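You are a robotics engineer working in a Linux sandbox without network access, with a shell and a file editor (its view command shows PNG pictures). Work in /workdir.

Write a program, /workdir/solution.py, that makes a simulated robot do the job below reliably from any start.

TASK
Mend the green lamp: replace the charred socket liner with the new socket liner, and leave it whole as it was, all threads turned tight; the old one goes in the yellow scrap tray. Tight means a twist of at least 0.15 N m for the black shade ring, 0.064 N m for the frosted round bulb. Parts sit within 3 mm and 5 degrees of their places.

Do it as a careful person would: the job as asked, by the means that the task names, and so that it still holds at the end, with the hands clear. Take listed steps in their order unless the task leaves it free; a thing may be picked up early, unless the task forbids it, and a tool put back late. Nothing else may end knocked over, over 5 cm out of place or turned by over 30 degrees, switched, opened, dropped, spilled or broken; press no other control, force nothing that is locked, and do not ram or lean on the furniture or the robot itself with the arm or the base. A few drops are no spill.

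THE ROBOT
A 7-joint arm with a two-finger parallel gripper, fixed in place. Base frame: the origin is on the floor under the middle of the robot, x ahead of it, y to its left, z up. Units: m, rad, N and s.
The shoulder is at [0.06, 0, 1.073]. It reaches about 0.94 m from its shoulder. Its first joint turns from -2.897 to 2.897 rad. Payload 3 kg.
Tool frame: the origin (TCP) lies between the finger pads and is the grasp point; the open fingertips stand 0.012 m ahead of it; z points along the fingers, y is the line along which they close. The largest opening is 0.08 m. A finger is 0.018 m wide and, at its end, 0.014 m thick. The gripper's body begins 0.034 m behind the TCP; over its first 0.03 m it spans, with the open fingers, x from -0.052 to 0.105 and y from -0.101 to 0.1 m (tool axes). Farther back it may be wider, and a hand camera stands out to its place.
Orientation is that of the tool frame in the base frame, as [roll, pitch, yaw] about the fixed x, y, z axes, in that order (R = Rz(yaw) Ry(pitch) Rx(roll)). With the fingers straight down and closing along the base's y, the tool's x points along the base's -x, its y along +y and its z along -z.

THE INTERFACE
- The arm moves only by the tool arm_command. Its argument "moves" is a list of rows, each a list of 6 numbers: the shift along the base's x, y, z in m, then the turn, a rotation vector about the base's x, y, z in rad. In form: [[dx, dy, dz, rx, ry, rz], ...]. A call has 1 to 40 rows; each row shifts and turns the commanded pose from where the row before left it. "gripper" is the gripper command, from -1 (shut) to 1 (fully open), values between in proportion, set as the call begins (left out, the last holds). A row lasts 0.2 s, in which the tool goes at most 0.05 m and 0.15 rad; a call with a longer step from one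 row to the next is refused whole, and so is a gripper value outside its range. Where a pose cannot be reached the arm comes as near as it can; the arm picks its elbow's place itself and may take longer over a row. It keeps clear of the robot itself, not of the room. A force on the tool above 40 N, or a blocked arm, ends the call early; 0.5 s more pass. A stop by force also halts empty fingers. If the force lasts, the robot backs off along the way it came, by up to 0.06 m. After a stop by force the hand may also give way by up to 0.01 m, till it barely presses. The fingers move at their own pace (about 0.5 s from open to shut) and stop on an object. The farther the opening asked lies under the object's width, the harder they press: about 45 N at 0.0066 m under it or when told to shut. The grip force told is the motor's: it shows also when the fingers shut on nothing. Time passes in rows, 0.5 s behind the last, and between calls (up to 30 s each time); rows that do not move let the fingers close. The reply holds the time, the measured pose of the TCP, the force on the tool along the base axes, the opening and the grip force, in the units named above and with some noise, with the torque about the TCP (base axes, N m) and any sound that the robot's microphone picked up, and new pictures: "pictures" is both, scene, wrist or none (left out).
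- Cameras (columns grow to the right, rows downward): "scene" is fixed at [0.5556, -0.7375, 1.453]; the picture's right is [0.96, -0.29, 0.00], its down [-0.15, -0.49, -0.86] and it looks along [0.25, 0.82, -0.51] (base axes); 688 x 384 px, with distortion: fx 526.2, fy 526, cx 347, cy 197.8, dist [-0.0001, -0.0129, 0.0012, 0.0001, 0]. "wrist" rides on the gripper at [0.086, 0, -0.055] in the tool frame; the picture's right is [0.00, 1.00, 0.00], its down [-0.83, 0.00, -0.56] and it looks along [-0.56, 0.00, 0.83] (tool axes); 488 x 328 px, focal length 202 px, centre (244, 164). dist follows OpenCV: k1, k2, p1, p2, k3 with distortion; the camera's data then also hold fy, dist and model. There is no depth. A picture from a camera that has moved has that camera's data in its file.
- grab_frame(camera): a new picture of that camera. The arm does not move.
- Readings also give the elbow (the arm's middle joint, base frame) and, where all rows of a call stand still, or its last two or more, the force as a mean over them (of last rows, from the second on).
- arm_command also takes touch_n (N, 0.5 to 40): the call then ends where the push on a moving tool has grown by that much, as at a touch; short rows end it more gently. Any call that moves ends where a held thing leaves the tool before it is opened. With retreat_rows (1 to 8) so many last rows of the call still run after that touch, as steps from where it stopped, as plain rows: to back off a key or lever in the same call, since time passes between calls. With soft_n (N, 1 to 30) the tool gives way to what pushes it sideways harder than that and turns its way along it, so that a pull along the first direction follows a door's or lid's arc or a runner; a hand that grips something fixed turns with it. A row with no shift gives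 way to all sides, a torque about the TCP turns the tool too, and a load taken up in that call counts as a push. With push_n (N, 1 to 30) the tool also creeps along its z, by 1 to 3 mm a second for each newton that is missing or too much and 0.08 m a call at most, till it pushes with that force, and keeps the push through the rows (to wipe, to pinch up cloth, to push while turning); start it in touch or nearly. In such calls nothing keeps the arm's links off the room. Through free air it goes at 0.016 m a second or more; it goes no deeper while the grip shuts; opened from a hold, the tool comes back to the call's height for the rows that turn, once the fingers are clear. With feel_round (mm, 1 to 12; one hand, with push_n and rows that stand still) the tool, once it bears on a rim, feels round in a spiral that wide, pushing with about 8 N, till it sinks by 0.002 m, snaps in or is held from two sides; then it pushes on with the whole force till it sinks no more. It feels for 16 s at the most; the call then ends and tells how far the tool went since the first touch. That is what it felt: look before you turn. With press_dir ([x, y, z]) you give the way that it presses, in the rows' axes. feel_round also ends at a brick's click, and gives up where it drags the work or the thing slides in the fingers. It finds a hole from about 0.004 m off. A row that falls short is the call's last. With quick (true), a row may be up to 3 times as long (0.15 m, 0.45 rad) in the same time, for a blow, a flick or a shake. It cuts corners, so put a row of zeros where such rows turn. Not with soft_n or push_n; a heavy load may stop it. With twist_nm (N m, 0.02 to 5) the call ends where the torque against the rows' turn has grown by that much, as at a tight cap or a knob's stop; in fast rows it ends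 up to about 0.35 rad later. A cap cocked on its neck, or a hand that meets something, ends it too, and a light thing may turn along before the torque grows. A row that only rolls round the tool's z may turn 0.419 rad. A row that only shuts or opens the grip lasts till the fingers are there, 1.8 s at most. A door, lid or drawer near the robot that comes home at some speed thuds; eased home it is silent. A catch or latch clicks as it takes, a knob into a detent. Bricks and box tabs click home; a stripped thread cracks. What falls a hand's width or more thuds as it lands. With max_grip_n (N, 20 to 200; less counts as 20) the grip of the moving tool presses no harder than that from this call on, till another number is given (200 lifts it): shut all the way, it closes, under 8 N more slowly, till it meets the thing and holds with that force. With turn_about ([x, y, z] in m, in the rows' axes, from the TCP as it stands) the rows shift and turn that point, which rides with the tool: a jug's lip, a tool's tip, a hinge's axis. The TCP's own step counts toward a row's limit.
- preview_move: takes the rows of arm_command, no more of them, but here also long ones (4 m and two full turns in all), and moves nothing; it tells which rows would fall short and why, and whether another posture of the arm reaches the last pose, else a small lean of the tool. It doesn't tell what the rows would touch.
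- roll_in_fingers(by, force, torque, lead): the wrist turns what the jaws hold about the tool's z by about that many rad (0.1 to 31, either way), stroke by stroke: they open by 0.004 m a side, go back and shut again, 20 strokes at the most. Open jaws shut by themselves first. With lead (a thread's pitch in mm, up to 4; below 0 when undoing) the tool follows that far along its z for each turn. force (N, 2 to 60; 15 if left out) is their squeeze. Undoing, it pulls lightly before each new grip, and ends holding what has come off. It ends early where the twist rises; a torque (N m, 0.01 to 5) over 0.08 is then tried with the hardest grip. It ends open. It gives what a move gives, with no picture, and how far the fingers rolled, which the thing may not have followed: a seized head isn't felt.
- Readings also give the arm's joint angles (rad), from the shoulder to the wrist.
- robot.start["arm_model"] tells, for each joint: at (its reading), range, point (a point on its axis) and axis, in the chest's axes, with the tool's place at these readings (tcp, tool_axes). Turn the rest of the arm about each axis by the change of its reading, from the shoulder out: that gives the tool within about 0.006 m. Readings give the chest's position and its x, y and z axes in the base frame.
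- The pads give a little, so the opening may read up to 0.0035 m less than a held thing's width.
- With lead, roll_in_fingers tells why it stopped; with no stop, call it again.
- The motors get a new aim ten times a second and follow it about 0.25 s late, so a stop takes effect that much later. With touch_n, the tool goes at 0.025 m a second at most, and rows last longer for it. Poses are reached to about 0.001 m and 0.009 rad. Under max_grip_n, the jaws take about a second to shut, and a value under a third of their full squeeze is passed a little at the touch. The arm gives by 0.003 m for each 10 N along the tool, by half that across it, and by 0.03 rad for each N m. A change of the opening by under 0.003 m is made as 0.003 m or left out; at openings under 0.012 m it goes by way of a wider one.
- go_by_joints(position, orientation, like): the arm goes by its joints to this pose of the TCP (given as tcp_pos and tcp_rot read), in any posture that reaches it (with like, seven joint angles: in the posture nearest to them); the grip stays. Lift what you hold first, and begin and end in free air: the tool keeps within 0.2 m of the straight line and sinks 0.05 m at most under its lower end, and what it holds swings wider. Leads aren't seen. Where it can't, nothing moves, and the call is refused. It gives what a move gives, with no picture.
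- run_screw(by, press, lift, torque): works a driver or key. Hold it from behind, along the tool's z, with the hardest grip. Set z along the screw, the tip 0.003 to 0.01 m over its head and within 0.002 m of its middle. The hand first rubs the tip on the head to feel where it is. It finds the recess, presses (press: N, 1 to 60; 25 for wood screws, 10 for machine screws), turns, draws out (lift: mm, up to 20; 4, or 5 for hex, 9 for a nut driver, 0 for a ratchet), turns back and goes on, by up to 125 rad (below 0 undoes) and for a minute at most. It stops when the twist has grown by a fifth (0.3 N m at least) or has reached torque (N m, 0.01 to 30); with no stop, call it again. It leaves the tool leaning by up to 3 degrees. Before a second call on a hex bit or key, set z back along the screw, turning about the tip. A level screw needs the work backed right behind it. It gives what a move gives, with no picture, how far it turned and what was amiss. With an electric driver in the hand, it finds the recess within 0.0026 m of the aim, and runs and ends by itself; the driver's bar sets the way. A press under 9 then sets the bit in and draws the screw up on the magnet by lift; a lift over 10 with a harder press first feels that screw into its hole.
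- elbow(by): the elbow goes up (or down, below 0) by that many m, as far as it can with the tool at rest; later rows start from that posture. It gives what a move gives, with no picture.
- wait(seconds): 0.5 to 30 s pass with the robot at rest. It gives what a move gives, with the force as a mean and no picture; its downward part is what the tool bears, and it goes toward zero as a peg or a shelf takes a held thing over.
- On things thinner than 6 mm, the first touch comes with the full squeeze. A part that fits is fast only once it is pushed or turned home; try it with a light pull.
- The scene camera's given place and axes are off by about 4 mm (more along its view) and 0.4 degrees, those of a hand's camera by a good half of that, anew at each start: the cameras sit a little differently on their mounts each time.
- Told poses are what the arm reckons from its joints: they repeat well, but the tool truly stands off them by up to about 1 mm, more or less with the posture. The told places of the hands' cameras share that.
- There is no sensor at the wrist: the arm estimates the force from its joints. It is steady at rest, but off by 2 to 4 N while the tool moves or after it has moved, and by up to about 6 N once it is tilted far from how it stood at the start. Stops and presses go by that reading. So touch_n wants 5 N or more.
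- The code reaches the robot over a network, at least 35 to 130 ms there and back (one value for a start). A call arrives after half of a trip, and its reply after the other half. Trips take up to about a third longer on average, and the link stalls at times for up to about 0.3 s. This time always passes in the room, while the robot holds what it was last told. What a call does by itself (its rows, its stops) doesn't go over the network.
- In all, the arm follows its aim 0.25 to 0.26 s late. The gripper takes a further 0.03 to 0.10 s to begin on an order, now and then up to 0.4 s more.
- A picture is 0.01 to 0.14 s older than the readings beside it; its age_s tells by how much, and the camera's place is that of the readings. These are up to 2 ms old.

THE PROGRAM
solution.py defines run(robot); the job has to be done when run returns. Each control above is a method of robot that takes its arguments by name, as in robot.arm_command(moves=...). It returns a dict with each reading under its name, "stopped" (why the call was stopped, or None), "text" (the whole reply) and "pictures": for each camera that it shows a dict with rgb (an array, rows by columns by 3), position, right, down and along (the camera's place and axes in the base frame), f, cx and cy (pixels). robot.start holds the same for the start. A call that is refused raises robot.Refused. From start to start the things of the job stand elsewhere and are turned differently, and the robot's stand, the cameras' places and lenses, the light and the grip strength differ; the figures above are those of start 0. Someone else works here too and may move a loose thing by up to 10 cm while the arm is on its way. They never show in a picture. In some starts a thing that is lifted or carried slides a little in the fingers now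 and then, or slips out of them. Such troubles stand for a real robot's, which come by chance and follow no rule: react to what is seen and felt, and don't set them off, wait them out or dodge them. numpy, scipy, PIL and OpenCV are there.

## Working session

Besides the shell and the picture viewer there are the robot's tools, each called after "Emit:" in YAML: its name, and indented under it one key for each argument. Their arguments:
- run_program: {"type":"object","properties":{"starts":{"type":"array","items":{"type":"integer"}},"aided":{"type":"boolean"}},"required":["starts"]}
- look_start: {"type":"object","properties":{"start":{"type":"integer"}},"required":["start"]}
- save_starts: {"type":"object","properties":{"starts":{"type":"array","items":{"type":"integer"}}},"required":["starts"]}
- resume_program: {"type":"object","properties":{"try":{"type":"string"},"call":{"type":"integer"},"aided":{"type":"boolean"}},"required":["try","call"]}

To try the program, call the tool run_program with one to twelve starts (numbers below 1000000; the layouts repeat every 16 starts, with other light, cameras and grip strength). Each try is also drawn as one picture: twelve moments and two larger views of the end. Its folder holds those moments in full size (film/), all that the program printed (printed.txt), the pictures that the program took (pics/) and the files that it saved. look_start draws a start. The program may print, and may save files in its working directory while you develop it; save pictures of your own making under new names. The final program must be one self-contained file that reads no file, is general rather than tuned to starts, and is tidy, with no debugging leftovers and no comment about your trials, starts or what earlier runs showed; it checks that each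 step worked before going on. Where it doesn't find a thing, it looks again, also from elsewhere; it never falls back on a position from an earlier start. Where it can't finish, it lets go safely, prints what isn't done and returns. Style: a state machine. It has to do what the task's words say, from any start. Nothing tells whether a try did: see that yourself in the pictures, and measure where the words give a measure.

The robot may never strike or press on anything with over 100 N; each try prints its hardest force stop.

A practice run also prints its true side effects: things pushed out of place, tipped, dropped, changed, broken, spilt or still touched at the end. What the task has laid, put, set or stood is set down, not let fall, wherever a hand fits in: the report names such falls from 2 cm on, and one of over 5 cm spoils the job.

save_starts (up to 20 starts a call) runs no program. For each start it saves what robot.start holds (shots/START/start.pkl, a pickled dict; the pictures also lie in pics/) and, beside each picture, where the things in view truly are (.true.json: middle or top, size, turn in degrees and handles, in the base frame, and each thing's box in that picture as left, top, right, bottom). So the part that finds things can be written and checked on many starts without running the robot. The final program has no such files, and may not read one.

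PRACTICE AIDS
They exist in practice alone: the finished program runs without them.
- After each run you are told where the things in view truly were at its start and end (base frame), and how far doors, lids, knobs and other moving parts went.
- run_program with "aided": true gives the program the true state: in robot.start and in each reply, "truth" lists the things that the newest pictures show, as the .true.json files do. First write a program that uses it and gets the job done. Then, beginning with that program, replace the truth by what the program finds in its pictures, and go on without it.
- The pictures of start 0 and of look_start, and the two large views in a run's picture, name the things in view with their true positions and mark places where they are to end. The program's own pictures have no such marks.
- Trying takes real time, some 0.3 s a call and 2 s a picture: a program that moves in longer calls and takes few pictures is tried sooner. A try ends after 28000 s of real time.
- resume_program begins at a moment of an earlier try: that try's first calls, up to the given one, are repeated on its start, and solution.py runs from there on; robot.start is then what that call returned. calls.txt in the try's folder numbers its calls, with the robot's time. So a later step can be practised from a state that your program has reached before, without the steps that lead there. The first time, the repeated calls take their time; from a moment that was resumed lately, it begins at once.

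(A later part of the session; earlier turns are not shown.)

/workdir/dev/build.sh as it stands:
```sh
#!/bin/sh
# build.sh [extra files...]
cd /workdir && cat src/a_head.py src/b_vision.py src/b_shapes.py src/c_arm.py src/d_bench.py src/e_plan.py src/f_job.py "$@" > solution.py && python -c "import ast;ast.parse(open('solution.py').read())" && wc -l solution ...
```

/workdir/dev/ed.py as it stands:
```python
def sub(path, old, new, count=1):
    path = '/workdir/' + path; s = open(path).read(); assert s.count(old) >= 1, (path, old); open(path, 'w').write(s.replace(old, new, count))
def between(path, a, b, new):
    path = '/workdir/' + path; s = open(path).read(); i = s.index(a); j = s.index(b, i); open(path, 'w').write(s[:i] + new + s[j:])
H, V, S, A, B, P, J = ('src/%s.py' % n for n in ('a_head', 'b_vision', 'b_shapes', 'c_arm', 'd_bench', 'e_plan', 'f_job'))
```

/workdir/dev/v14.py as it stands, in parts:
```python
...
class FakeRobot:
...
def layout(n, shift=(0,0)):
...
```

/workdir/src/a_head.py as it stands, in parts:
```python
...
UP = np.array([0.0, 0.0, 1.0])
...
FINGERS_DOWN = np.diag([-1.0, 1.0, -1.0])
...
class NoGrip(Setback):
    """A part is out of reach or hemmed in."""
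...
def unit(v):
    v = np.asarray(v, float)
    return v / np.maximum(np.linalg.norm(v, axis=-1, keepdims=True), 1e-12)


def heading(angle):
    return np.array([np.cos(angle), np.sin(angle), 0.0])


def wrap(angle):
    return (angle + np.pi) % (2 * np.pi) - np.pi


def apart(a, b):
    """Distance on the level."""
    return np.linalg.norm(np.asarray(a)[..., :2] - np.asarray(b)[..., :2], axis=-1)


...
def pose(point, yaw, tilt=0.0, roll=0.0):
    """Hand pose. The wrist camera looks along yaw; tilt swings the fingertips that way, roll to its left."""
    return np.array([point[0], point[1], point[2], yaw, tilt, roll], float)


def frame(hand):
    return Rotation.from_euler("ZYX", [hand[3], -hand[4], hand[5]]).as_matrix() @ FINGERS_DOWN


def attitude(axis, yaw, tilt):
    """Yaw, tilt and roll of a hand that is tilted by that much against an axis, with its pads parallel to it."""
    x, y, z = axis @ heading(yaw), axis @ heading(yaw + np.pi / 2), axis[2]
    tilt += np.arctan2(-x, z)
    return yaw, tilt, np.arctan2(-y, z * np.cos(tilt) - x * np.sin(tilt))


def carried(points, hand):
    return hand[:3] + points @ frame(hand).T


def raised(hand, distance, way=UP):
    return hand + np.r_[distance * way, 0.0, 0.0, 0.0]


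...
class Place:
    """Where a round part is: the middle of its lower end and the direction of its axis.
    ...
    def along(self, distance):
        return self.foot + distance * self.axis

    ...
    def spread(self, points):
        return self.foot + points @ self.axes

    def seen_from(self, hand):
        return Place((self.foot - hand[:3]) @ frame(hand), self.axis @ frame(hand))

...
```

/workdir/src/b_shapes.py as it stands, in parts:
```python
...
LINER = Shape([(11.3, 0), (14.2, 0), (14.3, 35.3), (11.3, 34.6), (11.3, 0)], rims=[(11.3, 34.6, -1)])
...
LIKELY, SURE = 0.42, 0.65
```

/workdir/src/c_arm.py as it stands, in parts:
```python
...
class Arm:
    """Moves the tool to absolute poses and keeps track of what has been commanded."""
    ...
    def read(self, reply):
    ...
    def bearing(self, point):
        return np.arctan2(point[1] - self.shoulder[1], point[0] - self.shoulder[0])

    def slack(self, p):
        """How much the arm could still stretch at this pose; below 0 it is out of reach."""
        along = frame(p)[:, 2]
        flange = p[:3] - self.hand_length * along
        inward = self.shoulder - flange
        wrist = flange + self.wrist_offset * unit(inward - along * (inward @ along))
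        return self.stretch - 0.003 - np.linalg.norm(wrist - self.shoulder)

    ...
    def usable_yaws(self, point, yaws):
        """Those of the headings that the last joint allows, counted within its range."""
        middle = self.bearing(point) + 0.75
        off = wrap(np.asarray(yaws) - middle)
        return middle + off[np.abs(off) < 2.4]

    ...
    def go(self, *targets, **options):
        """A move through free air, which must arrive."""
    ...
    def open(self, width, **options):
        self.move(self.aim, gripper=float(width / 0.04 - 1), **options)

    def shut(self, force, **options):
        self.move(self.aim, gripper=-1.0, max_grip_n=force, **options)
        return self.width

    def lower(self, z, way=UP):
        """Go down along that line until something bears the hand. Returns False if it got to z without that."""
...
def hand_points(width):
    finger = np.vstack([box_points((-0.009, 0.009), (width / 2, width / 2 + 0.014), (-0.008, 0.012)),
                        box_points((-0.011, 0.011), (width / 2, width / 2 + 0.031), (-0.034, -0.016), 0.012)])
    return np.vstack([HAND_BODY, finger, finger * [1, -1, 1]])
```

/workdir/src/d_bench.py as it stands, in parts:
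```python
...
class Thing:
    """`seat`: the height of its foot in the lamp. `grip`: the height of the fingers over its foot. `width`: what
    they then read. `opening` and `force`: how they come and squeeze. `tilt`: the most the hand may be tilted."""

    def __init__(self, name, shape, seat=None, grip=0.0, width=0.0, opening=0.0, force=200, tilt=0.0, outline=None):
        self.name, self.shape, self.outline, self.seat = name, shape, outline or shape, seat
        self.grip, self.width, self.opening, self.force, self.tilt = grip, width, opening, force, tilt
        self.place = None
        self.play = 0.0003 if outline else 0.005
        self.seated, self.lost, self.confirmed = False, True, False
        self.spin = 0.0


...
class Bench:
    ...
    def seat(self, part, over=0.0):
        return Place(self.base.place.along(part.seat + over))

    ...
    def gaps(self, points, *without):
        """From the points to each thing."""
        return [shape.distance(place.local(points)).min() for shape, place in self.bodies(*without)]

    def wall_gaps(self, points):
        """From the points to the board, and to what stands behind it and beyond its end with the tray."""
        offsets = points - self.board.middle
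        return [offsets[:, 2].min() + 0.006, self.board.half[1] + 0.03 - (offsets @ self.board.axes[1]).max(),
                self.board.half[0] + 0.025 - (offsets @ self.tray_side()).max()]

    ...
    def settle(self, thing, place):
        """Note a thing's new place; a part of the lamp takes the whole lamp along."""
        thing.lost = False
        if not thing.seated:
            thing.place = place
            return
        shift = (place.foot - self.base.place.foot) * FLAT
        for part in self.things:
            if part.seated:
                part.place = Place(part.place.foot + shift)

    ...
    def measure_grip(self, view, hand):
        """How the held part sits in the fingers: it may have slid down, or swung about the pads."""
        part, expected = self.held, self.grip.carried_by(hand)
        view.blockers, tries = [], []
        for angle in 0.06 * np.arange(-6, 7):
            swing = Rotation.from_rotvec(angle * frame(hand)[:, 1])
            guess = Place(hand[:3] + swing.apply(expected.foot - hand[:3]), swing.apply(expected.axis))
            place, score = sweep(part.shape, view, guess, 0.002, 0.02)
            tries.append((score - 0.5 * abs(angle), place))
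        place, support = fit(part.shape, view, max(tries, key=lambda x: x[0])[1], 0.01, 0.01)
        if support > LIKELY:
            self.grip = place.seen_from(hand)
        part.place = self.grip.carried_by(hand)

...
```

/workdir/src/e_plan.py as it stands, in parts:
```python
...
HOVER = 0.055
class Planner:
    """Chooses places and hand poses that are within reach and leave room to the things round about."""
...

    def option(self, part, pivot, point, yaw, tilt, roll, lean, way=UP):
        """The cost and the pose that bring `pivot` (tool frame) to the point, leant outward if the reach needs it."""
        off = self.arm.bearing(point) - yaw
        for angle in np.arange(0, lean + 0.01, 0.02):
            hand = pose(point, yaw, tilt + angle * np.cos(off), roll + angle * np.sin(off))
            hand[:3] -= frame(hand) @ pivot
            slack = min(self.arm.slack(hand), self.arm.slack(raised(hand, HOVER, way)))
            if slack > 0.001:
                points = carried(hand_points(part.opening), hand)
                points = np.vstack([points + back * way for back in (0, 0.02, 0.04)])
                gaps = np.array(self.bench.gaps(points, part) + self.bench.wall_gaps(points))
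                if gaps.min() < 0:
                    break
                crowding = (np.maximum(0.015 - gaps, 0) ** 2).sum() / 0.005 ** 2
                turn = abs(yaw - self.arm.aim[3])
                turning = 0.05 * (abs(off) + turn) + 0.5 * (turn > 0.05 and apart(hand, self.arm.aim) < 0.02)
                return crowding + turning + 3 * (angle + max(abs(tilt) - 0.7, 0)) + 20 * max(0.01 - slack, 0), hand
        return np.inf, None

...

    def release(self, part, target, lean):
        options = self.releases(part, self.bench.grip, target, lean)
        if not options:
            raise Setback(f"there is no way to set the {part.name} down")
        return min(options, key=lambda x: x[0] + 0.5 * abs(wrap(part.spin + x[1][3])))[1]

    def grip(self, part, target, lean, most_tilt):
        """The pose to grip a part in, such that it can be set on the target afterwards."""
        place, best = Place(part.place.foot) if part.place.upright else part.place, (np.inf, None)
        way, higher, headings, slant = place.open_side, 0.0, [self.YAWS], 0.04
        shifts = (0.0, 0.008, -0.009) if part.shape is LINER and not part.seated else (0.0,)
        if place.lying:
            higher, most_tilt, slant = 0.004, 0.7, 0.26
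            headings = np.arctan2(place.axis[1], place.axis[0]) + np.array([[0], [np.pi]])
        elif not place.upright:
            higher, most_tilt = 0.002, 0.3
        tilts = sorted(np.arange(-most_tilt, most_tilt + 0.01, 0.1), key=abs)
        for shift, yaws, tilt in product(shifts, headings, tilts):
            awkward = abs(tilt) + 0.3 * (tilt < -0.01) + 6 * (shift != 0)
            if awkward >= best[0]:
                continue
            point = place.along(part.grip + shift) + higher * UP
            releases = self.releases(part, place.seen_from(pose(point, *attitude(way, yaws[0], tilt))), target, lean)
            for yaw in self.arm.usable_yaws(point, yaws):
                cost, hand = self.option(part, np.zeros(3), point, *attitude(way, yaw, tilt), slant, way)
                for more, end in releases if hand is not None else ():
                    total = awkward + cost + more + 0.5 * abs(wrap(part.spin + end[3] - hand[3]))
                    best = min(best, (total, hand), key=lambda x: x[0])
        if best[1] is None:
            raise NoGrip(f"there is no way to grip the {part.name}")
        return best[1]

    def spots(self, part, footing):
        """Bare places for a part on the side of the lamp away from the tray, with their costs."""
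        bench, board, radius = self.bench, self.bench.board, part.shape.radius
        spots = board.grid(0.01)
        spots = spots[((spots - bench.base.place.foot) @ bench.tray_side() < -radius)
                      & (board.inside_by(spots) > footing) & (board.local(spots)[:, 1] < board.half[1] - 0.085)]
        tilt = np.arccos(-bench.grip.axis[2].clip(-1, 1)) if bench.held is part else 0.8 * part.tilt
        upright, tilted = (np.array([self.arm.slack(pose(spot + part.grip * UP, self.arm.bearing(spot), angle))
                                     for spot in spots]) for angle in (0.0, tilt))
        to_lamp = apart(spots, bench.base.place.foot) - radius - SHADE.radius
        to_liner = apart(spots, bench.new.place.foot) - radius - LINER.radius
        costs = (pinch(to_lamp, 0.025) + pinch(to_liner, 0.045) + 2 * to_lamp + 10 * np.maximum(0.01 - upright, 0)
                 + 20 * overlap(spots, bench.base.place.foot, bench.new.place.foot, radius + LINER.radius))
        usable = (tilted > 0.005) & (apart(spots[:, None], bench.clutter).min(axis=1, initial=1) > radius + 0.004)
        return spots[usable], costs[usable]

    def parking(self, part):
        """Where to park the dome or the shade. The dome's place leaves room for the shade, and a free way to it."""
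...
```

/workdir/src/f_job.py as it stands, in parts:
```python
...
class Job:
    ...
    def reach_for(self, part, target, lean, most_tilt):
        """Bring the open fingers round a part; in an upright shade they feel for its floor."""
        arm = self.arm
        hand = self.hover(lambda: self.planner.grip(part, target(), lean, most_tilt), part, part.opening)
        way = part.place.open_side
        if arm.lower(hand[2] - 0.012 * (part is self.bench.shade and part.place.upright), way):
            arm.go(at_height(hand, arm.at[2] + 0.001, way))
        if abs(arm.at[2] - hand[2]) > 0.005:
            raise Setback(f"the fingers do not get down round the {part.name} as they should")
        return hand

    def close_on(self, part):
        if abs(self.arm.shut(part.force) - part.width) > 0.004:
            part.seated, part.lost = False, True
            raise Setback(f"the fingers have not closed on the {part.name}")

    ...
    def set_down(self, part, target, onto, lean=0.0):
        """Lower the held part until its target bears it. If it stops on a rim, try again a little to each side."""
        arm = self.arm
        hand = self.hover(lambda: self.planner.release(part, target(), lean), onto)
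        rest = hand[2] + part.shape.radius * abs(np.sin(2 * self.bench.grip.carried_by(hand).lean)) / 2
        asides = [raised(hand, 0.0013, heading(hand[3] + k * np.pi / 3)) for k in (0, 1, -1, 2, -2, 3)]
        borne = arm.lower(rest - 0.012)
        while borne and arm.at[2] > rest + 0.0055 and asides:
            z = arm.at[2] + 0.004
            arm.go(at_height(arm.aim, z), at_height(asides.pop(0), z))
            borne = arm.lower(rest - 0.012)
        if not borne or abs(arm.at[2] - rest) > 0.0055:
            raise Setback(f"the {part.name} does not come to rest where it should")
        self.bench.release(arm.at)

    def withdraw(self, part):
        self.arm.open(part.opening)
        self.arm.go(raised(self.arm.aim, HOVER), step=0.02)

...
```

```bash
cd /workdir/runs; for s in 67 68; do echo "== $s"; sed -n '/^ *[0-9]* NEW_LINER_IN/,/SHADE_ON/p' 089_start$s/log.txt | cut -c1-170 | head -30; done; ls 089_start71 | head -60 | tr '\n' ' '
```

```text
== 67
  209 NEW_LINER_IN #83
  215   look 24 #85 [0.507, 0.428, 0.829, 1.046, -0.0, -0.002] w 0.0403
  215     review new liner | err base [0.9, -0.5, 0.4] new [1.3, -0.6, 0.9]
  224   look 25 #90 [0.508, 0.428, 0.829, 1.046, -0.0, -0.002] w 0.0271 grip [-1.5 -0.1 22. ] [-0.002 -0.002 -1.   ]
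  224     review None | err base [0.9, -0.5, 0.4] new [1.9, 0.2, -0.1]
  226   look 26 #92 [0.53, 0.33, 0.883, 1.046, 0.003, -0.002] w 0.0271 grip [-1.7 -0.3 22.3] [-0.001  0.001 -1.   ]
  226     review lamp | err base [1.6, -0.7, 0.4] new [2.1, 0.2, -0.5]
  231       #94 arm_ [0.531, 0.331, 0.8391] -2.096 w 0.0276 F [1.2, 3.5, 0.5] Mz -0.09 stopped in row 11: the force on the tool changed by as much as w
  233       #95 arm_ [0.5312, 0.331, 0.8288] -2.094 w 0.0276 F [1.8, 3.7, -0.3] Mz 0.07 stopped in row 4: the force on the tool changed by as much as wa
  234       #96 arm_ [0.5313, 0.331, 0.8267] -2.094 w 0.0276 F [0.6, 3.9, 1.4] Mz 0.15 stopped in row 3: the force on the tool changed by as much as wa
  235       #97 arm_ [0.5311, 0.3309, 0.8267] -2.094 w 0.0276 F [1.0, 4.5, 1.4] Mz 0.11 stopped in row 3: the force on the tool changed by as much as wa
  238   look 27 #100 [0.53, 0.329, 0.881, 1.048, 0.009, -0.002] w 0.0396
  238       match new liner 0.39 [ 3.1  3.6 -2.2] lean 0.002
  238   SEARCH new liner [0.532 0.332 0.804]
  240   look 28 #102 [0.532, 0.331, 0.909, 1.048, 0.009, -0.002] w 0.0396
  240     review lamp | err base [1.7, -1.0, 0.4]
  256   found [0.532 0.331 0.805]
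  256     review new liner | err base [1.7, -1.0, 0.4] new [1.7, -1.0, 0.4]
  256 SHADE_ON #111
== 68
  237 NEW_LINER_IN #88
  242   look 24 #90 [0.503, 0.608, 0.827, -0.002, 0.003, -0.004] w 0.0395
  242       match new liner 0.90 [-0.1 -2.3  1.2] lean 0.007
  242     review new liner | err base [0.5, -0.3, -0.5] new [0.3, -0.3, 0.0]
  250   look 25 #95 [0.504, 0.606, 0.827, -0.002, 0.003, -0.002] w 0.0274 grip [-0.9 -0.  22.2] [-0.005 -0.014 -1.   ]
  250     review None | err base [0.5, -0.3, -0.5] new [0.8, -0.4, -0.9] tilt 1
  254   look 26 #97 [0.635, 0.508, 0.882, -0.002, 0.003, -0.002] w 0.0274 grip [-0.8 -0.2 22.7] [-0.007 -0.015 -1.   ]
  254     review lamp | err base [0.4, -0.2, -0.5] new [0.8, -1.0, -1.1] tilt 1
  258       #99 arm_ [0.6353, 0.5087, 0.8579] 3.14 w 0.0274 F [0.4, 0.1, 0.4] Mz 0.04 stopped in row 7: the force on the tool changed by as much as wa
  260       #100 arm_ [0.6357, 0.5087, 0.8261] 3.14 w 0.0277 F [1.6, 0.2, 2.5] Mz 0.25 stopped in row 9: the force on the tool changed by as much as wa
  261       #101 arm_ [0.6357, 0.5087, 0.8261] 3.14 w 0.0277 F [0.9, -0.2, 2.5] Mz 0.27 stopped in row 3: the force on the tool changed by as much as wa
  264   look 27 #104 [0.634, 0.509, 0.881, -0.002, 0.003, -0.002] w 0.0399
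  264       match new liner 0.37 [-0.4  0.2  4.6] lean 0.005
  264   SEARCH new liner [0.637 0.508 0.803]
  266   look 28 #106 [0.636, 0.509, 0.908, -0.002, 0.003, -0.002] w 0.0399
  266     review lamp | err base [0.5, 0.1, -0.5]
  283   found [0.637 0.509 0.804]
  283     review new liner | err base [0.5, 0.1, -0.5] new [0.5, 0.1, -0.5]
  283 SHADE_ON #115
01_survey.pkl 02_survey.pkl 03_survey.pkl 04_survey.pkl 05_survey.pkl 06_survey.pkl 07_survey.pkl 08_survey.pkl 09_dome_off.pkl 10_dome_off.pkl 11_dome_off.pkl 12_dome_off.pkl 13_bulb_out.pkl 14_bulb_out.pkl 15_bulb_out.pkl 16_bulb_out.pkl 17_shade_off.pkl 18_shade_off.pkl 19_shade_off.pkl 20_shade_off.pkl 21_old_liner_out.pkl 22_old_liner_out.pkl 23_old_liner_out.pkl 24_old_liner_out.pkl 25_new_liner_in.pkl 26_new_liner_in.pkl 27_new_liner_in.pkl 28_new_liner_in.pkl 29_shade_on.pkl 30_shade_on.pkl 31_shade_on.pkl 32_shade_on.pkl 33_ring_tight.pkl 34_ring_tight.pkl 35_bulb_in.pkl 36_bulb_in.pkl 37_bulb_in.pkl 38_bulb_in.pkl 39_dome_on.pkl 40_dome_on.pkl 41_dome_on.pkl 42_dome_on.pkl 43_check.pkl calls.txt film film.png log.txt pics printed.txt solution.py 
```

```bash
cd /workdir/dev; cat v23.py; cat pk.py | head -30
```

```text
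from v14 import *
rng = np.random.default_rng(0)
def to_pose(point, R):
    yaw, pitch, roll = Rotation.from_matrix(R @ FINGERS_DOWN).as_euler('ZYX'); return pose(point, yaw, -pitch, roll)
for n in (1000, 1009, 1004):
    arm = Arm(FakeRobot(n)); B, L = layout(n); P = Planner(arm, B); arm.aim = pose(L + 0.25 * UP, arm.bearing(L))
    B.dome.place = P.parking(B.dome); B.dome.seated = False; B.shade.place = P.parking(B.shade); B.bulb.place = Place(B.block.place.foot); B.old.lost = True
    def ok(hand, opening=0.036):
        if not len(arm.usable_yaws(hand, [hand[3]])) or min(arm.slack(hand), arm.slack(raised(hand, HOVER))) < 0.001: return False
        pts = carried(hand_points(opening), hand)
        if min(B.wall_gaps(pts)) < 0.005: return False
        return all(min(B.gaps(pts + dz * UP)) > 0.0005 for dz in (0, .02, .04))
    res = Counter(); N = Counter()
    for k in range(70):
        lying = k % 2; c = L + rng.uniform(0.06, 0.17) * U + rng.uniform(-0.06, 0.08) * V; a = rng.uniform(0, 6.3)
        pl = Place(c + 0.0143 * UP - 0.0176 * heading(a), heading(a)) if lying else Place(c)
        if min(B.gaps(pl.spread(LINER.points))) < 0: continue
        N[lying] += 1; T = np.arange(-0.7, 0.71, 0.1)
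        if not lying:
            f = lambda hs, ts: any(ok(pose(pl.along(h), y, t)) for h in hs for t in ts for y in P.YAWS)
            r = {'s base': f([0.022], T[1:-1])}; r['s high'] = r['s base'] or f([0.031], T[1:-1]); r['s tilt'] = r['s high'] or f([0.022, 0.031], [-.9, -.8, -.7, .7, .8, .9])
        else:
            def f(hs, rolls):
                return any(ok(to_pose(pl.along(h) + (0.004 + 0.012 * abs(r)) * UP, Rotation.from_rotvec(r * pl.axis).as_matrix() @ frame(pose(c, y, t)))) for h in hs for r in rolls for t in T for y in (a, a + np.pi))
            r = {'l base': f([0.022], [0])}; r['l shift'] = r['l base'] or f([0.006, 0.013, 0.029], [0]); r['l roll'] = r['l shift'] or f([0.006, 0.0176, 0.029], [-0.3, 0.3])
            e = any(ok(pose(pl.along(0.0176) + 0.006 * UP, y, t), 0.044) for t in T for y in (a + np.pi / 2, a - np.pi / 2))
            r['l shift+end'] = r['l shift'] or e; r['l all'] = r['l roll'] or e
        for key, val in r.items(): res[key] += val
    print(n, dict(N), dict(res), flush=True)
import sys, glob, pickle, cv2, numpy as np
def find(run, tag):
    fs = sorted(glob.glob('/workdir/runs/%s/*_%s.pkl' % (run, tag)) + glob.glob('/workdir/runs/%s/%s.pkl' % (run, tag)))
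    return fs
def sheet(ims, cols, out='/workdir/dev/v.png'):
    ims = list(ims); H = max(i.shape[0] for i in ims); W = max(i.shape[1] for i in ims)
    ims = [cv2.copyMakeBorder(i, 0, H - i.shape[0], 0, W - i.shape[1], 0) for i in ims]
    while len(ims) % cols: ims.append(ims[0] * 0)
    cv2.imwrite(out, np.vstack([np.hstack(ims[i:i + cols]) for i in range(0, len(ims), cols)]))
if __name__ == '__main__':
    run = sys.argv[1]; ims = []
    for tag in sys.argv[2:]:
        for f in find(run, tag)[:1]:
            im = cv2.convertScaleAbs(pickle.load(open(f, 'rb'))['pic']['rgb'][:, :, ::-1], alpha=1.3)
            cv2.putText(im, tag, (3, 14), 0, 0.5, (0, 0, 255), 1); ims.append(im)
    sheet(ims, 3)
```

View /workdir/runs/089_start71/film.png

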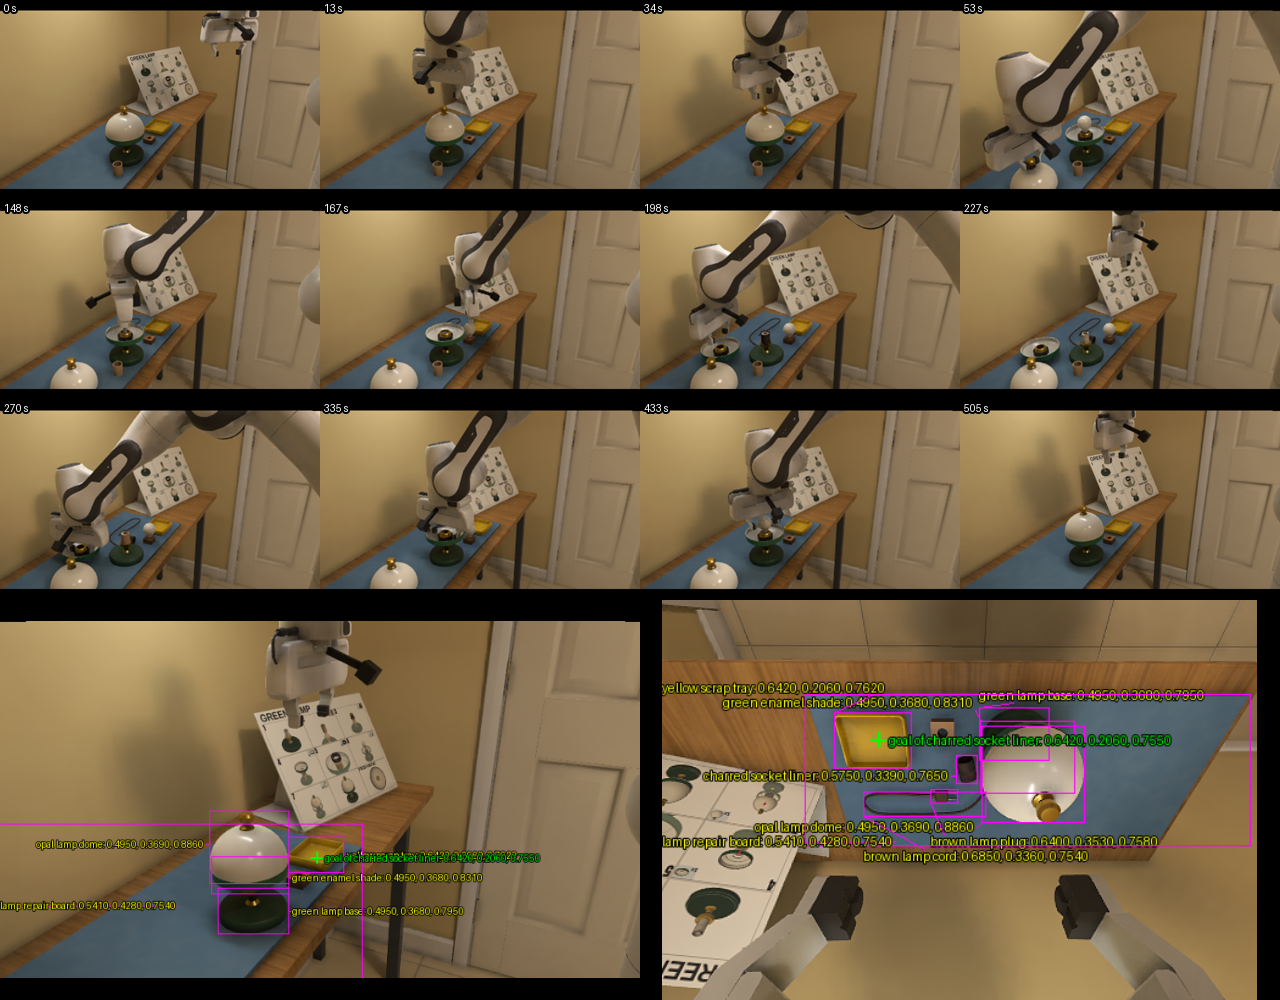

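```bash
cd /workdir/dev; cat > v25.py <<'E'
from v14 import *
n = int(sys.argv[1]); rng = np.random.default_rng(0)
def to_pose(point, R):
    yaw, pitch, roll = Rotation.from_matrix(R @ FINGERS_DOWN).as_euler('ZYX'); return pose(point, yaw, -pitch, roll)
arm = Arm(FakeRobot(n)); B, L = layout(n); P = Planner(arm, B); arm.aim = pose(L + 0.25 * UP, arm.bearing(L))
B.dome.place = P.parking(B.dome); B.dome.seated = False; B.shade.place = P.parking(B.shade); B.bulb.place = Place(B.block.place.foot); B.old.lost = True
parked = {t: t.place for t in (B.dome, B.shade, B.bulb)}; built = {t: B.seat(t) for t in parked}
def ok(hand, opening):
    if not len(arm.usable_yaws(hand, [hand[3]])) or min(arm.slack(hand), arm.slack(raised(hand, HOVER))) < 0.001: return False
    pts = carried(hand_points(opening), hand)
    if min(B.wall_gaps(pts)) < 0.005: return False
    return all(min(B.gaps(pts + dz * UP)) > 0.0005 for dz in (0, .02, .04))
res = Counter(); N = 0
while N < 50:
    c = L + rng.uniform(0.06, 0.16) * U + rng.uniform(-0.06, 0.07) * V; a = rng.uniform(0, 6.3)
    pl = Place(c + 0.0143 * UP - 0.0176 * heading(a), heading(a))
    for t in parked: t.place = parked[t]
    if min(B.gaps(pl.spread(LINER.points))) < 0: continue
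    N += 1; T = np.arange(-0.7, 0.71, 0.1); R = {}
    for when in (parked, built):
        for t in when: t.place = when[t]
        def f(hs, offs, opening, rolls=(0,), up=0.004):
            return any(ok(pose(pl.along(h) + (up + 0.015 * abs(r)) * UP, a + o + k, t, r), opening) for h in hs for r in rolls for t in T for o in offs for k in (0, np.pi))
        r = {'side': f([0.022, 0.03, 0.013], [0], 0.036)}
        r['side+roll'] = r['side'] or f([0.022, 0.03, 0.013], [0], 0.036, (-.25, .25))
        r['side+end'] = r['side'] or f([0.0176], [np.pi / 2], 0.044, up=0.008)
        r['side+obl'] = r['side'] or f([0.0176], [-.5, -.25, .25, .5], 0.05)
        r['any'] = r['side+end'] or r['side+obl'] or f([0.0176], [-1.3, -1.05, -.8, .8, 1.05, 1.3], 0.052, up=0.008)
        r['any50'] = f([0.0176], np.arange(12) * np.pi / 12, 0.052, up=0.007)
        r['any50+roll'] = r['any50'] or f([0.0176], np.arange(12) * np.pi / 12, 0.052, (-.15, .15), up=0.007)
        r['side+any50'] = r['side'] or r['any50']
        for k, v in r.items():
            res[k + (' now' if when is parked else ' ever')] += v or R.get(k, False); R[k] = v
print(n, N, dict(sorted(res.items())), flush=True)
E
for n in 1007 1009 1004; do python v25.py $n & done; wait; nproc
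```

```text
1009 50 {'any ever': 49, 'any now': 43, 'any50 ever': 49, 'any50 now': 43, 'any50+roll ever': 50, 'any50+roll now': 48, 'side ever': 34, 'side now': 32, 'side+any50 ever': 49, 'side+any50 now': 43, 'side+end ever': 40, 'side+end now': 37, 'side+obl ever': 37, 'side+obl now': 37, 'side+roll ever': 38, 'side+roll now': 38}
1004 50 {'any ever': 3, 'any now': 1, 'any50 ever': 3, 'any50 now': 1, 'any50+roll ever': 3, 'any50+roll now': 2, 'side ever': 1, 'side now': 1, 'side+any50 ever': 3, 'side+any50 now': 1, 'side+end ever': 1, 'side+end now': 1, 'side+obl ever': 1, 'side+obl now': 1, 'side+roll ever': 2, 'side+roll now': 2}
1007 50 {'any ever': 27, 'any now': 19, 'any50 ever': 30, 'any50 now': 22, 'any50+roll ever': 48, 'any50+roll now': 38, 'side ever': 4, 'side now': 4, 'side+any50 ever': 30, 'side+any50 now': 22, 'side+end ever': 7, 'side+end now': 7, 'side+obl ever': 10, 'side+obl now': 9, 'side+roll ever': 25, 'side+roll now': 18}
2
```

```bash
cd /workdir/runs; grep "look.*grip" 089_start64/log.txt | cut -c1-120; grep -h "left the tool" */log.txt | grep -v emulated | grep arm_ | cut -c1-100; grep -l "stopped in row.*left the tool" */log.txt
```

```text
   38   look 09 #24 [0.637, 0.297, 0.98, 0.526, 0.004, -0.002] w 0.0224 grip [-0.1  0.2 87.2] [ 0.001 -0.005 -1.   ]
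   43   look 10 #26 [0.57, 0.553, 0.894, 0.524, 0.001, -0.002] w 0.0224 grip [-0.1 -0.4 87.4] [ 0.001 -0.007 -1.   ]
  148   look 13 #40 [0.636, 0.295, 0.947, 4.234, -0.002, 0.002] w 0.0432 grip [ 0.6 -0.2 55.3] [-0.003  0.001 -1.   ]
  160   look 14 #44 [0.7, 0.198, 0.861, -0.917, 0.002, -0.004] w 0.0432 grip [-0.1 -0.3 56.7] [-0.004 -0.003 -1.   ]
  184   look 17 #61 [0.636, 0.296, 0.892, -0.786, -0.0, -0.006] w 0.0488 grip [ 0.5 -0.1 28.3] [ 0.001 -0.003 -1.   ]
  189   look 18 #63 [0.682, 0.44, 0.834, -0.788, 0.002, 0.001] w 0.0488 grip [ 0.7 -0.1 28.6] [ 0.001 -0.002 -1.   ]
  211   look 21 #76 [0.636, 0.296, 0.882, -0.13, 0.006, 0.002] w 0.0284 grip [-0.8 -0.7 22.6] [-0.001  0.002 -1.   ]
  216   look 22 #79 [0.783, 0.135, 0.832, -0.13, -0.005, -0.007] w 0.0284 grip [-0.4 -0.5 22.8] [-0.003  0.002 -1.   ]
  238   look 25 #92 [0.552, 0.433, 0.829, 0.659, -0.005, -0.002] w 0.0281 grip [-1.  -0.8 22.3] [ 0.003  0.003 -1.   ]
  241   look 26 #94 [0.636, 0.297, 0.882, 0.653, -0.005, -0.002] w 0.0281 grip [-1.1 -0.8 22.6] [ 0.002 -0.001 -1.   ]
  262   look 29 #109 [0.683, 0.44, 0.835, 0.651, -0.005, -0.001] w 0.0485 grip [-0.8 -0.2 28.9] [ 0.009 -0.005 -1.   ]
  266   look 30 #111 [0.636, 0.296, 0.889, 0.653, -0.005, -0.002] w 0.0485 grip [-0.2 -0.7 29.4] [ 0.01  -0.004 -1.   ]
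  323   look 35 #145 [0.699, 0.198, 0.86, 1.442, 0.002, -0.002] w 0.0436 grip [-1.6 -0.2 54.2] [ 0.015 -0.007 -1.   ]
  327   look 36 #147 [0.636, 0.297, 0.939, 0.264, 0.002, -0.002] w 0.0436 grip [-1.6 -0.2 54.6] [ 0.016 -0.012 -1.   ]
  437   look 39 #174 [0.569, 0.552, 0.893, 0.924, -0.0, 0.004] w 0.0224 grip [-0.3 -0.8 87.5] [ 0.005 -0.001 -1.   ]
  442   look 40 #176 [0.636, 0.296, 0.981, 0.924, 0.002, 0.004] w 0.0224 grip [ 0.1 -0.6 87.7] [ 0.002 -0.001 -1.   ]
  207       #74 arm_ [0.6018, 0.3331, 0.8805] -3.009 w 0.0137 F [-0.6, 0.7, -0.8] Mz -0.12 stopped i
   93       #66 arm_ [0.6004, 0.3339, 0.9796] -2.613 w 0.0 F [-0.9, 1.0, -0.4] Mz -0.22 stopped in r
  686       #410 arm_ [0.4494, 0.4199, 0.8347] 2.882 w 0.0 F [-0.7, -0.9, -1.2] Mz -0.15 stopped in 
  192       #60 arm_ [0.5941, 0.5205, 0.8912] -2.093 w 0.0 F [1.1, 0.7, -0.8] Mz 0.12 stopped in row
  458       #186 arm_ [0.4992, 0.551, 0.8921] -1.967 w 0.0 F [0.4, 0.9, -0.2] Mz -0.02 stopped in ro
  255       #107 arm_ [0.6456, 0.4767, 0.8353] -1.963 w 0.0 F [-2.0, 1.0, -1.2] Mz -0.09 stopped in 
  215       #78 arm_ [0.5874, 0.2649, 0.8824] -3.005 w 0.0081 F [-0.8, -0.6, -1.7] Mz 0.03 stopped i
021_start0/log.txt
030_start24/log.txt
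039_start33/log.txt
048_start59/log.txt
089_start67/log.txt
089_start70/log.txt
089_start71/log.txt
```

```bash
cd /workdir; grep -B4 -A6 "left the tool" runs/030_start24/log.txt | cut -c1-150 | head -20; cat > dev/queue.json <<'E'
[{"run":"089_start64","look":13,"slips":[0.07],"pictures":1},
 {"run":"089_start64","look":35,"slips":[0.01],"pictures":1},
 {"run":"089_start64","look":35,"slips":[0.16],"pictures":1},
 {"run":"089_start64","look":9,"slips":[0.15],"pictures":1}]
E
sh dev/build.sh dev/hook.py dev/resume.py
```

```text
  195     review shade | err base [0.1, 1.2, -1.6] shade [-0.1, 0.7, -1.3]
  195 OLD_LINER_OUT #68
  198   look 20 #70 [0.601, 0.333, 0.88, 0.133, -0.002, -0.001] w 0.0359
  198     review charred liner | err base [0.5, 1.0, -1.6] old [0.5, 1.0, -1.6]
  207       #74 arm_ [0.6018, 0.3331, 0.8805] -3.009 w 0.0137 F [-0.6, 0.7, -0.8] Mz -0.12 stopped in row 5: the held thing left the tool; the command
  207   SETBACK a move was stopped: stopped in row 5: the held thing left the tool; the commanded pose is now the measured one
  208       #75 wait [0.6017, 0.333, 0.8805] -3.009 w 0.0 F [-0.4, 0.5, -2.1] Mz -0.09 
  211   look 21 #78 [0.601, 0.333, 0.936, 0.133, 0.003, 0.002] w 0.0121
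  211   SEARCH charred liner [0.602 0.333 0.859]
  211       match charred liner 0.62 [ 0.5  0.1 -3.1] lean 0.001
  215   look 22 #80 [0.619, 0.365, 1.04, -0.718, -0.0, -0.001] w 0.0121
  215       match charred liner 0.53 [-0.  2.  7.] lean 0.001
1463 solution.py
```

Emit:
resume_program:
  try: "089_start64"
  call: 40
  aided: true

```text
start 64: the program ran to its end; ended at 167 s after 14 calls; force stops 0; side effects: none; picture: runs/090_start64/film.png
truly, at the start (base frame, m): new socket liner middle [0.552, 0.433, 0.768], turned 11.0 degrees; green enamel shade middle [0.636, 0.297, 0.831], turned -45.0 degrees; opal lamp dome middle [0.636, 0.297, 0.886], turned -45.0 degrees; yellow scrap tray top [0.784, 0.136, 0.755], turned 45.0 degrees
truly, at the end (base frame, m): new socket liner middle [0.552, 0.433, 0.768], turned 11.0 degrees; green enamel shade middle [0.636, 0.297, 0.831], turned -45.0 degrees; opal lamp dome middle [0.569, 0.553, 0.798], turned -45.0 degrees; brass socket shell middle [0.636, 0.297, 0.825], turned -45.0 degrees; black shade ring middle [0.636, 0.297, 0.827], turned -45.0 degrees; frosted round bulb middle [0.722, 0.153, 0.786], turned 27.0 degrees; charred socket liner middle [0.636, 0.297, 0.822], turned -45.0 degrees; yellow scrap tray top [0.784, 0.135, 0.755], turned 45.0 degrees; green lamp base middle [0.636, 0.297, 0.795], turned -45.0 degrees; lamp repair board middle [0.682, 0.357, 0.754], turned -45.0 degrees; brown lamp plug middle [0.781, 0.282, 0.758], turned 45.0 degrees
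CASE {'run': '089_start64', 'look': 13, 'slips': [0.07], 'pictures': 1}
LANDED frosted round bulb [ 0.162 -0.042  0.035] tilt 101 hand [ 0.069 -0.016]
t=158 Trying to unscrew the bulb: a move was stopped: the held thing left the tool (emulated)
```

Emit:
resume_program:
  try: "089_start64"
  call: 145
  aided: true

```text
start 64: the program ran to its end; ended at 341 s after 14 calls; force stops 0; side effects: none; picture: runs/091_start64/film.png
truly, at the start (base frame, m): new socket liner middle [0.552, 0.433, 0.768], turned 11.0 degrees; green enamel shade middle [0.636, 0.297, 0.831], turned -45.0 degrees; opal lamp dome middle [0.636, 0.297, 0.886], turned -45.0 degrees; yellow scrap tray top [0.784, 0.136, 0.755], turned 45.0 degrees
truly, at the end (base frame, m): new socket liner middle [0.637, 0.297, 0.822], turned 13.0 degrees; green enamel shade middle [0.637, 0.297, 0.831], turned -47.0 degrees; opal lamp dome middle [0.569, 0.553, 0.798], turned -45.0 degrees; brass socket shell middle [0.637, 0.297, 0.825], turned -47.0 degrees; black shade ring middle [0.637, 0.297, 0.827], turned -54.0 degrees; frosted round bulb middle [0.7, 0.198, 0.789], turned -1.0 degrees; charred socket liner middle [0.784, 0.136, 0.772], turned -45.0 degrees; yellow scrap tray top [0.784, 0.136, 0.755], turned 45.0 degrees; green lamp base middle [0.637, 0.297, 0.795], turned -45.0 degrees; lamp repair board middle [0.682, 0.357, 0.754], turned -45.0 degrees; brown lamp plug middle [0.781, 0.282, 0.758], turned 45.0 degrees
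CASE {'run': '089_start64', 'look': 35, 'slips': [0.01], 'pictures': 1}
LANDED frosted round bulb [ 0.114 -0.025  0.038] tilt 0 hand [ 0.113 -0.025]
t=331 Trying to screw the bulb in tight: a move was stopped: the held thing left the tool (emulated)
```

Emit:
resume_program:
  try: "089_start64"
  call: 145
  aided: true

```text
start 64: the program ran to its end; ended at 341 s after 14 calls; force stops 0; side effects: none; picture: runs/092_start64/film.png
truly, at the start (base frame, m): new socket liner middle [0.552, 0.433, 0.768], turned 11.0 degrees; green enamel shade middle [0.636, 0.297, 0.831], turned -45.0 degrees; opal lamp dome middle [0.636, 0.297, 0.886], turned -45.0 degrees; yellow scrap tray top [0.784, 0.136, 0.755], turned 45.0 degrees
truly, at the end (base frame, m): new socket liner middle [0.637, 0.297, 0.822], turned 13.0 degrees; green enamel shade middle [0.637, 0.297, 0.831], turned -47.0 degrees; opal lamp dome middle [0.569, 0.553, 0.798], turned -45.0 degrees; brass socket shell middle [0.637, 0.297, 0.825], turned -47.0 degrees; black shade ring middle [0.637, 0.297, 0.827], turned -54.0 degrees; frosted round bulb middle [0.654, 0.267, 0.858], turned -1.0 degrees; charred socket liner middle [0.784, 0.136, 0.772], turned -45.0 degrees; yellow scrap tray top [0.784, 0.136, 0.755], turned 45.0 degrees; green lamp base middle [0.637, 0.297, 0.795], turned -45.0 degrees; lamp repair board middle [0.682, 0.357, 0.754], turned -45.0 degrees; brown lamp plug middle [0.781, 0.282, 0.758], turned 45.0 degrees
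CASE {'run': '089_start64', 'look': 35, 'slips': [0.16], 'pictures': 1}
LANDED frosted round bulb [ 0.033 -0.009  0.107] tilt 0 hand [ 0.03  -0.008]
t=332 Trying to screw the bulb in tight: a move was stopped: the held thing left the tool (emulated)
```

Emit:
resume_program:
  try: "089_start64"
  call: 24
  aided: true

```text
start 64: the program ran to its end; ended at 53 s after 13 calls; force stops 0; side effects: none; picture: runs/093_start64/film.png
truly, at the start (base frame, m): new socket liner middle [0.552, 0.433, 0.768], turned 11.0 degrees; green enamel shade middle [0.636, 0.297, 0.831], turned -45.0 degrees; opal lamp dome middle [0.636, 0.297, 0.886], turned -45.0 degrees; yellow scrap tray top [0.784, 0.136, 0.755], turned 45.0 degrees
truly, at the end (base frame, m): new socket liner middle [0.552, 0.433, 0.768], turned 11.0 degrees; green enamel shade middle [0.636, 0.297, 0.831], turned -45.0 degrees; opal lamp dome middle [0.669, 0.589, 0.787], turned 49.0 degrees; brass socket shell middle [0.636, 0.297, 0.825], turned -45.0 degrees; black shade ring middle [0.636, 0.297, 0.827], turned -45.0 degrees; frosted round bulb middle [0.636, 0.297, 0.861], turned -45.0 degrees; yellow scrap tray top [0.784, 0.136, 0.755], turned 45.0 degrees; green lamp base middle [0.636, 0.297, 0.795], turned -45.0 degrees; lamp repair board middle [0.682, 0.357, 0.754], turned -45.0 degrees; brown lamp plug middle [0.781, 0.282, 0.758], turned 45.0 degrees
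CASE {'run': '089_start64', 'look': 9, 'slips': [0.15], 'pictures': 1}
LANDED opal lamp dome [-0.184  0.229  0.036] tilt 131 hand [-0.108  0.063]
t=45 Trying to take the dome off: a move was stopped: the held thing left the tool (emulated)
```

```bash
cd /workdir/dev; cat > e34.py <<'E'
from ed import *
between(P, '    def option(self', '    def release(self', '''    def option(self, part, opening, pivot, aim, lean, way=UP):
        """The cost and the pose that bring `pivot` (tool frame) to the aim, leant outward if the reach needs it."""
        off = self.arm.bearing(aim) - aim[3]
        for angle in np.arange(0, lean + 0.01, 0.02):
            hand = aim + pose(np.zeros(3), 0.0, angle * np.cos(off), angle * np.sin(off))
            hand[:3] -= frame(hand) @ pivot
            slack = min(self.arm.slack(hand), self.arm.slack(raised(hand, HOVER, way)))
            if slack > 0.001:
                points = carried(hand_points(opening), hand)
                points = np.vstack([points + back * way for back in (0, 0.02, 0.04)])
                gaps = np.array(self.bench.gaps(points, part) + self.bench.wall_gaps(points))
                if gaps.min() < 0:
                    break
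                crowding = (np.maximum(0.015 - gaps, 0) ** 2).sum() / 0.005 ** 2
                turn = abs(aim[3] - self.arm.aim[3])
                turning = 0.05 * (abs(off) + turn) + 0.5 * (turn > 0.05 and apart(hand, self.arm.aim) < 0.02)
                steep = max(abs(aim[4]) - 0.7, 0)
                return crowding + turning + 3 * (angle + steep) + 20 * max(0.01 - slack, 0), hand
        return np.inf, None

    def options(self, part, opening, pivot, aims, lean, way=UP):
        options = [self.option(part, opening, pivot, aim, lean, way) for aim in aims]
        return [(cost, hand) for cost, hand in options if hand is not None]

    def releases(self, part, grip, target, lean):
        """Ways to stand the gripped part upright on the target; scrap that was lying is laid there."""
        top, pivot, point = grip.axis, grip.foot, target.foot
        if part.leeway:
            top = unit(np.cross(grip.axis, np.cross(grip.axis, UP)))
            pivot, point = grip.along(LINER.height / 2), target.along(LINER.radius)
        x, y, z = FINGERS_DOWN @ top
        tilt, roll = (angle * (abs(angle) > 0.025) for angle in (np.arctan2(x, np.hypot(y, z)), np.arctan2(y, z)))
        yaws = self.arm.usable_yaws(point, self.YAWS) if abs(roll) < 0.5 and abs(tilt) < 1.3 else []
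        return self.options(part, part.opening, pivot, [pose(point, yaw, tilt, roll) for yaw in yaws], lean)

''')
between(P, '    def grip(self', '    def spots(self', '''    def holds(self, part, place):
        """Where and with which headings of the hand a part can be gripped, the least awkward first."""
        along = np.arctan2(place.axis[1], place.axis[0])
        if part.leeway:
            return sorted(((2 * abs(np.sin(2 * turn)) + abs(np.sin(turn)), place.along(LINER.height / 2) + 0.007 * UP,
                            [along + turn]) for turn in self.YAWS[::2]), key=lambda x: x[0])
        shifts = (0.0, 0.008, -0.009) if part.shape is LINER and not part.seated else (0.0,)
        higher = 0.004 if place.lying else 0.0 if place.upright else 0.002
        return [(6 * (shift != 0), place.along(part.grip + shift) + higher * UP, yaws)
                for shift in shifts for yaws in ([[along], [along + np.pi]] if place.lying else [self.YAWS])]

    def grip(self, part, target, lean, most_tilt):
        """The pose to grip a part in, such that it can be set on the target afterwards."""
        place, best = Place(part.place.foot) if part.place.upright else part.place, (np.inf, None)
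        way, slant = place.open_side, 0.26 if place.lying else 0.04
        most_tilt = 0.7 if place.lying else most_tilt if place.upright else 0.3
        tilts = sorted(np.arange(-most_tilt, most_tilt + 0.01, 0.1), key=abs)
        for (awkward, point, yaws), tilt in product(self.holds(part, place), tilts):
            awkward += abs(tilt) + 0.3 * (tilt < -0.01)
            if awkward >= best[0]:
                continue
            aims = [pose(point, *attitude(way, yaw, tilt)) for yaw in self.arm.usable_yaws(point, yaws)]
            grips = self.options(part, part.opening + part.leeway, np.zeros(3), aims, slant, way)
            releases = self.releases(part, place.seen_from(aims[0]), target, lean) if grips else []
            for (cost, hand), (more, end) in product(grips, releases):
                total = awkward + cost + more + 0.5 * abs(wrap(part.spin + end[3] - hand[3]))
                best = min(best, (total, hand), key=lambda x: x[0])
        if best[1] is None:
            raise NoGrip(f"there is no way to grip the {part.name}")
        return best[1]

''')
sub(B, '''they then read. `opening` and `force`: how they come and squeeze. `tilt`: the most the hand may be tilted."""''',
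 '''they then read. `opening` and `force`: how they come and squeeze. `tilt`: the most the hand may be tilted.
    `leeway`: how much wider they have to be for lying scrap, which is taken any way round."""''')
sub(B, 'self.spin = 0.0\n', 'self.spin = self.leeway = 0.0\n')
sub(B, '''            thing.place = place
            return
''', '''            thing.place, thing.leeway = place, 0.016 * (thing is self.old and place.lying)
            return
''')
sub(B, '''        if support > LIKELY:
            self.grip = place.seen_from(hand)''', '''        if support > LIKELY and not part.leeway:
            self.grip = place.seen_from(hand)''')
sub(J, '''part, part.opening)
        way = part.place.open_side''', '''part, part.opening + part.leeway)
        way = part.place.open_side''')
sub(J, 'if abs(self.arm.shut(part.force) - part.width) > 0.004:', 'if not -0.004 < self.arm.shut(part.force) - part.width < 0.004 + part.leeway:')
sub(J, '''        borne = arm.lower(rest - 0.012)
        while borne and arm.at[2] > rest + 0.0055 and asides:''', '''        borne, tolerance = arm.lower(rest - 0.012), 0.0055 + part.leeway / 3
        while borne and arm.at[2] > rest + tolerance and asides:''')
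sub(J, 'abs(arm.at[2] - rest) > 0.0055', 'abs(arm.at[2] - rest) > tolerance')
sub(J, '''        self.arm.open(part.opening)
        self.arm.go(raised''', '''        self.arm.open(part.opening + part.leeway)
        self.arm.go(raised''')
E
python e34.py; python v14.py 1000 1004 | cut -c1-200
cat > v26.py <<'E'
from v14 import *
n = int(sys.argv[1]); rng = np.random.default_rng(0)
arm = Arm(FakeRobot(n)); B, L = layout(n); P = Planner(arm, B); arm.aim = pose(L + 0.25 * UP, arm.bearing(L))
B.dome.place = P.parking(B.dome); B.dome.seated = False; B.shade.place = P.parking(B.shade); B.bulb.place = Place(B.block.place.foot); B.old.seated = False
parked = {t: t.place for t in (B.dome, B.shade, B.bulb)}; built = {t: B.seat(t) for t in parked}
res = Counter(); N = 0; T = []
while N < 40:
    c = L + rng.uniform(0.06, 0.16) * U + rng.uniform(-0.06, 0.07) * V; a = rng.uniform(0, 6.3)
    pl = Place(c + 0.0143 * UP - 0.0176 * heading(a), heading(a))
    for t in parked: t.place = parked[t]
    if min(B.gaps(pl.spread(LINER.points), B.old)) < 0: continue
    N += 1; B.settle(B.old, pl)
    for when in (parked, built):
        for t in when: t.place = when[t]
        t0 = time.time()
        try: h = P.grip(B.old, Place(B.tray.place.along(0.004)), 0.5, 0.6)
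        except NoGrip: T.append(time.time() - t0); continue
        T.append(time.time() - t0); res['now' if when is parked else 'later'] += 1; res['off %d' % round(np.degrees(np.arccos(abs(np.cos(h[3] - a)))))] += 1; break
print(n, N, dict(sorted(res.items())), 'time max %.1f mean %.1f' % (max(T), np.mean(T)), flush=True)
E
(python v26.py 1009; python v26.py 1007) & (python v26.py 1004; python v26.py 1003); wait
```

```text
1000 r=0.635 bearing 0.55 liner [-132.  -93.  -11.]
   dome   to [-177.   25.] pick [-0.03 -0.    0.  ] gap 22 slack 166 | put [-0.31  0.    0.  ] gap 30 slack 160 spin 0.00 top 259 t 0.3 0.2
   bulb   to [115. -25.] pick [ 0.89  0.   -0.  ] gap 24 slack 170 | put [1.07 0.   0.  ] gap 6 slack 153 spin 0.00 top 180 t 0.1 0.1
   shade  to [-68. 134.] pick [ 0.23  0.   -0.  ] gap 16 slack 169 | put [0.11 0.   0.  ] gap 24 slack 43 spin 0.00 top 139 t 0.2 0.1
      gaps liner-dome 51 liner-shade 160 dome-shade 30
   charre to [218. -10.] pick [-0.42 -0.    0.  ] gap 7 slack 168 | put [-0.11  0.    0.  ] gap 5 slack 89 spin 0.00 top 131 t 1.1 0.0
   new li to [0. 0.] pick [-0.36 -0.    0.  ] gap 5 slack 268 | put [-0.16  0.    0.  ] gap 9 slack 168 spin 0.00 top 131 t 0.9 0.0
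   shade  to [0. 0.] pick [-0.29  0.    0.  ] gap 24 slack 43 | put [-0.16  0.    0.  ] gap 16 slack 169 spin 0.00 top 139 t 0.1 0.0
   bulb   to [0. 0.] pick [ 1.07  0.   -0.  ] gap 6 slack 153 | put [0.89 0.   0.  ] gap 24 slack 170 spin 0.00 top 180 t 0.1 0.0
   dome   to [0. 0.] pick [ 0.61 -0.   -0.  ] gap 30 slack 160 | put [0.89 0.   0.  ] gap 22 slack 166 spin 0.00 top 259 t 0.1 0.1
1004 r=0.792 bearing 0.53 liner [-221.  -38.    0.]
   dome   to [-276.   85.] pick [-0.01  0.4   0.  ] gap 20 slack 86 | put [-0.35  0.4   0.  ] gap 30 slack 14 spin 0.00 top 259 t 0.4 0.2
   bulb   to [115. -25.] pick [ 0.91  0.   -0.  ] gap 24 slack 12 | put [ 1.05  0.01 -0.02] gap 5 slack 1 spin 0.00 top 180 t 0.1 0.1
   shade  to [-137.   35.] pick [ 0.38  0.1  -0.  ] gap 16 slack 30 | put [0.21 0.1  0.  ] gap 18 slack 13 spin 0.00 top 139 t 0.2 0.1
      gaps liner-dome 59 liner-shade 35 dome-shade 23
   charre to [218. -10.] pick [-0.66  0.4   0.  ] gap 7 slack 65 | put [-0.41  0.44  0.02] gap 4 slack 1 spin 0.00 top 131 t 1.6 0.1
   new li to [0. 0.] pick [-0.42 -0.    0.  ] gap 16 slack 68 | put [-0.14  0.    0.  ] gap 9 slack 11 spin 0.00 top 131 t 0.8 0.0
   shade  to [0. 0.] pick [ 0.21  0.1  -0.  ] gap 18 slack 13 | put [0.38 0.1  0.  ] gap 16 slack 30 spin 0.00 top 139 t 0.2 0.0
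   bulb   to [0. 0.] pick [ 1.05  0.02 -0.03] gap 5 slack 4 | put [ 0.9   0.   -0.03] gap 23 slack 17 spin 0.00 top 180 t 0.1 0.0
   dome   to [0. 0.] pick [ 0.56  0.4  -0.  ] gap 30 slack 7 | put [0.91 0.4  0.  ] gap 20 slack 57 spin 0.00 top 259 t 0.2 0.1
1004 40 {'later': 1, 'now': 6, 'off 0': 1, 'off 45': 2, 'off 60': 2, 'off 75': 1, 'off 90': 1} time max 1.3 mean 0.5
1003 40 {'later': 4, 'now': 16, 'off 0': 2, 'off 15': 3, 'off 30': 2, 'off 45': 4, 'off 60': 2, 'off 75': 4, 'off 90': 3} time max 1.3 mean 0.5
1009 40 {'later': 3, 'now': 36, 'off 0': 15, 'off 15': 2, 'off 30': 3, 'off 45': 4, 'off 60': 4, 'off 75': 6, 'off 90': 5} time max 5.0 mean 2.0
1007 40 {'later': 6, 'now': 33, 'off 0': 8, 'off 15': 9, 'off 30': 4, 'off 45': 6, 'off 60': 2, 'off 75': 7, 'off 90': 3} time max 1.9 mean 0.8
```

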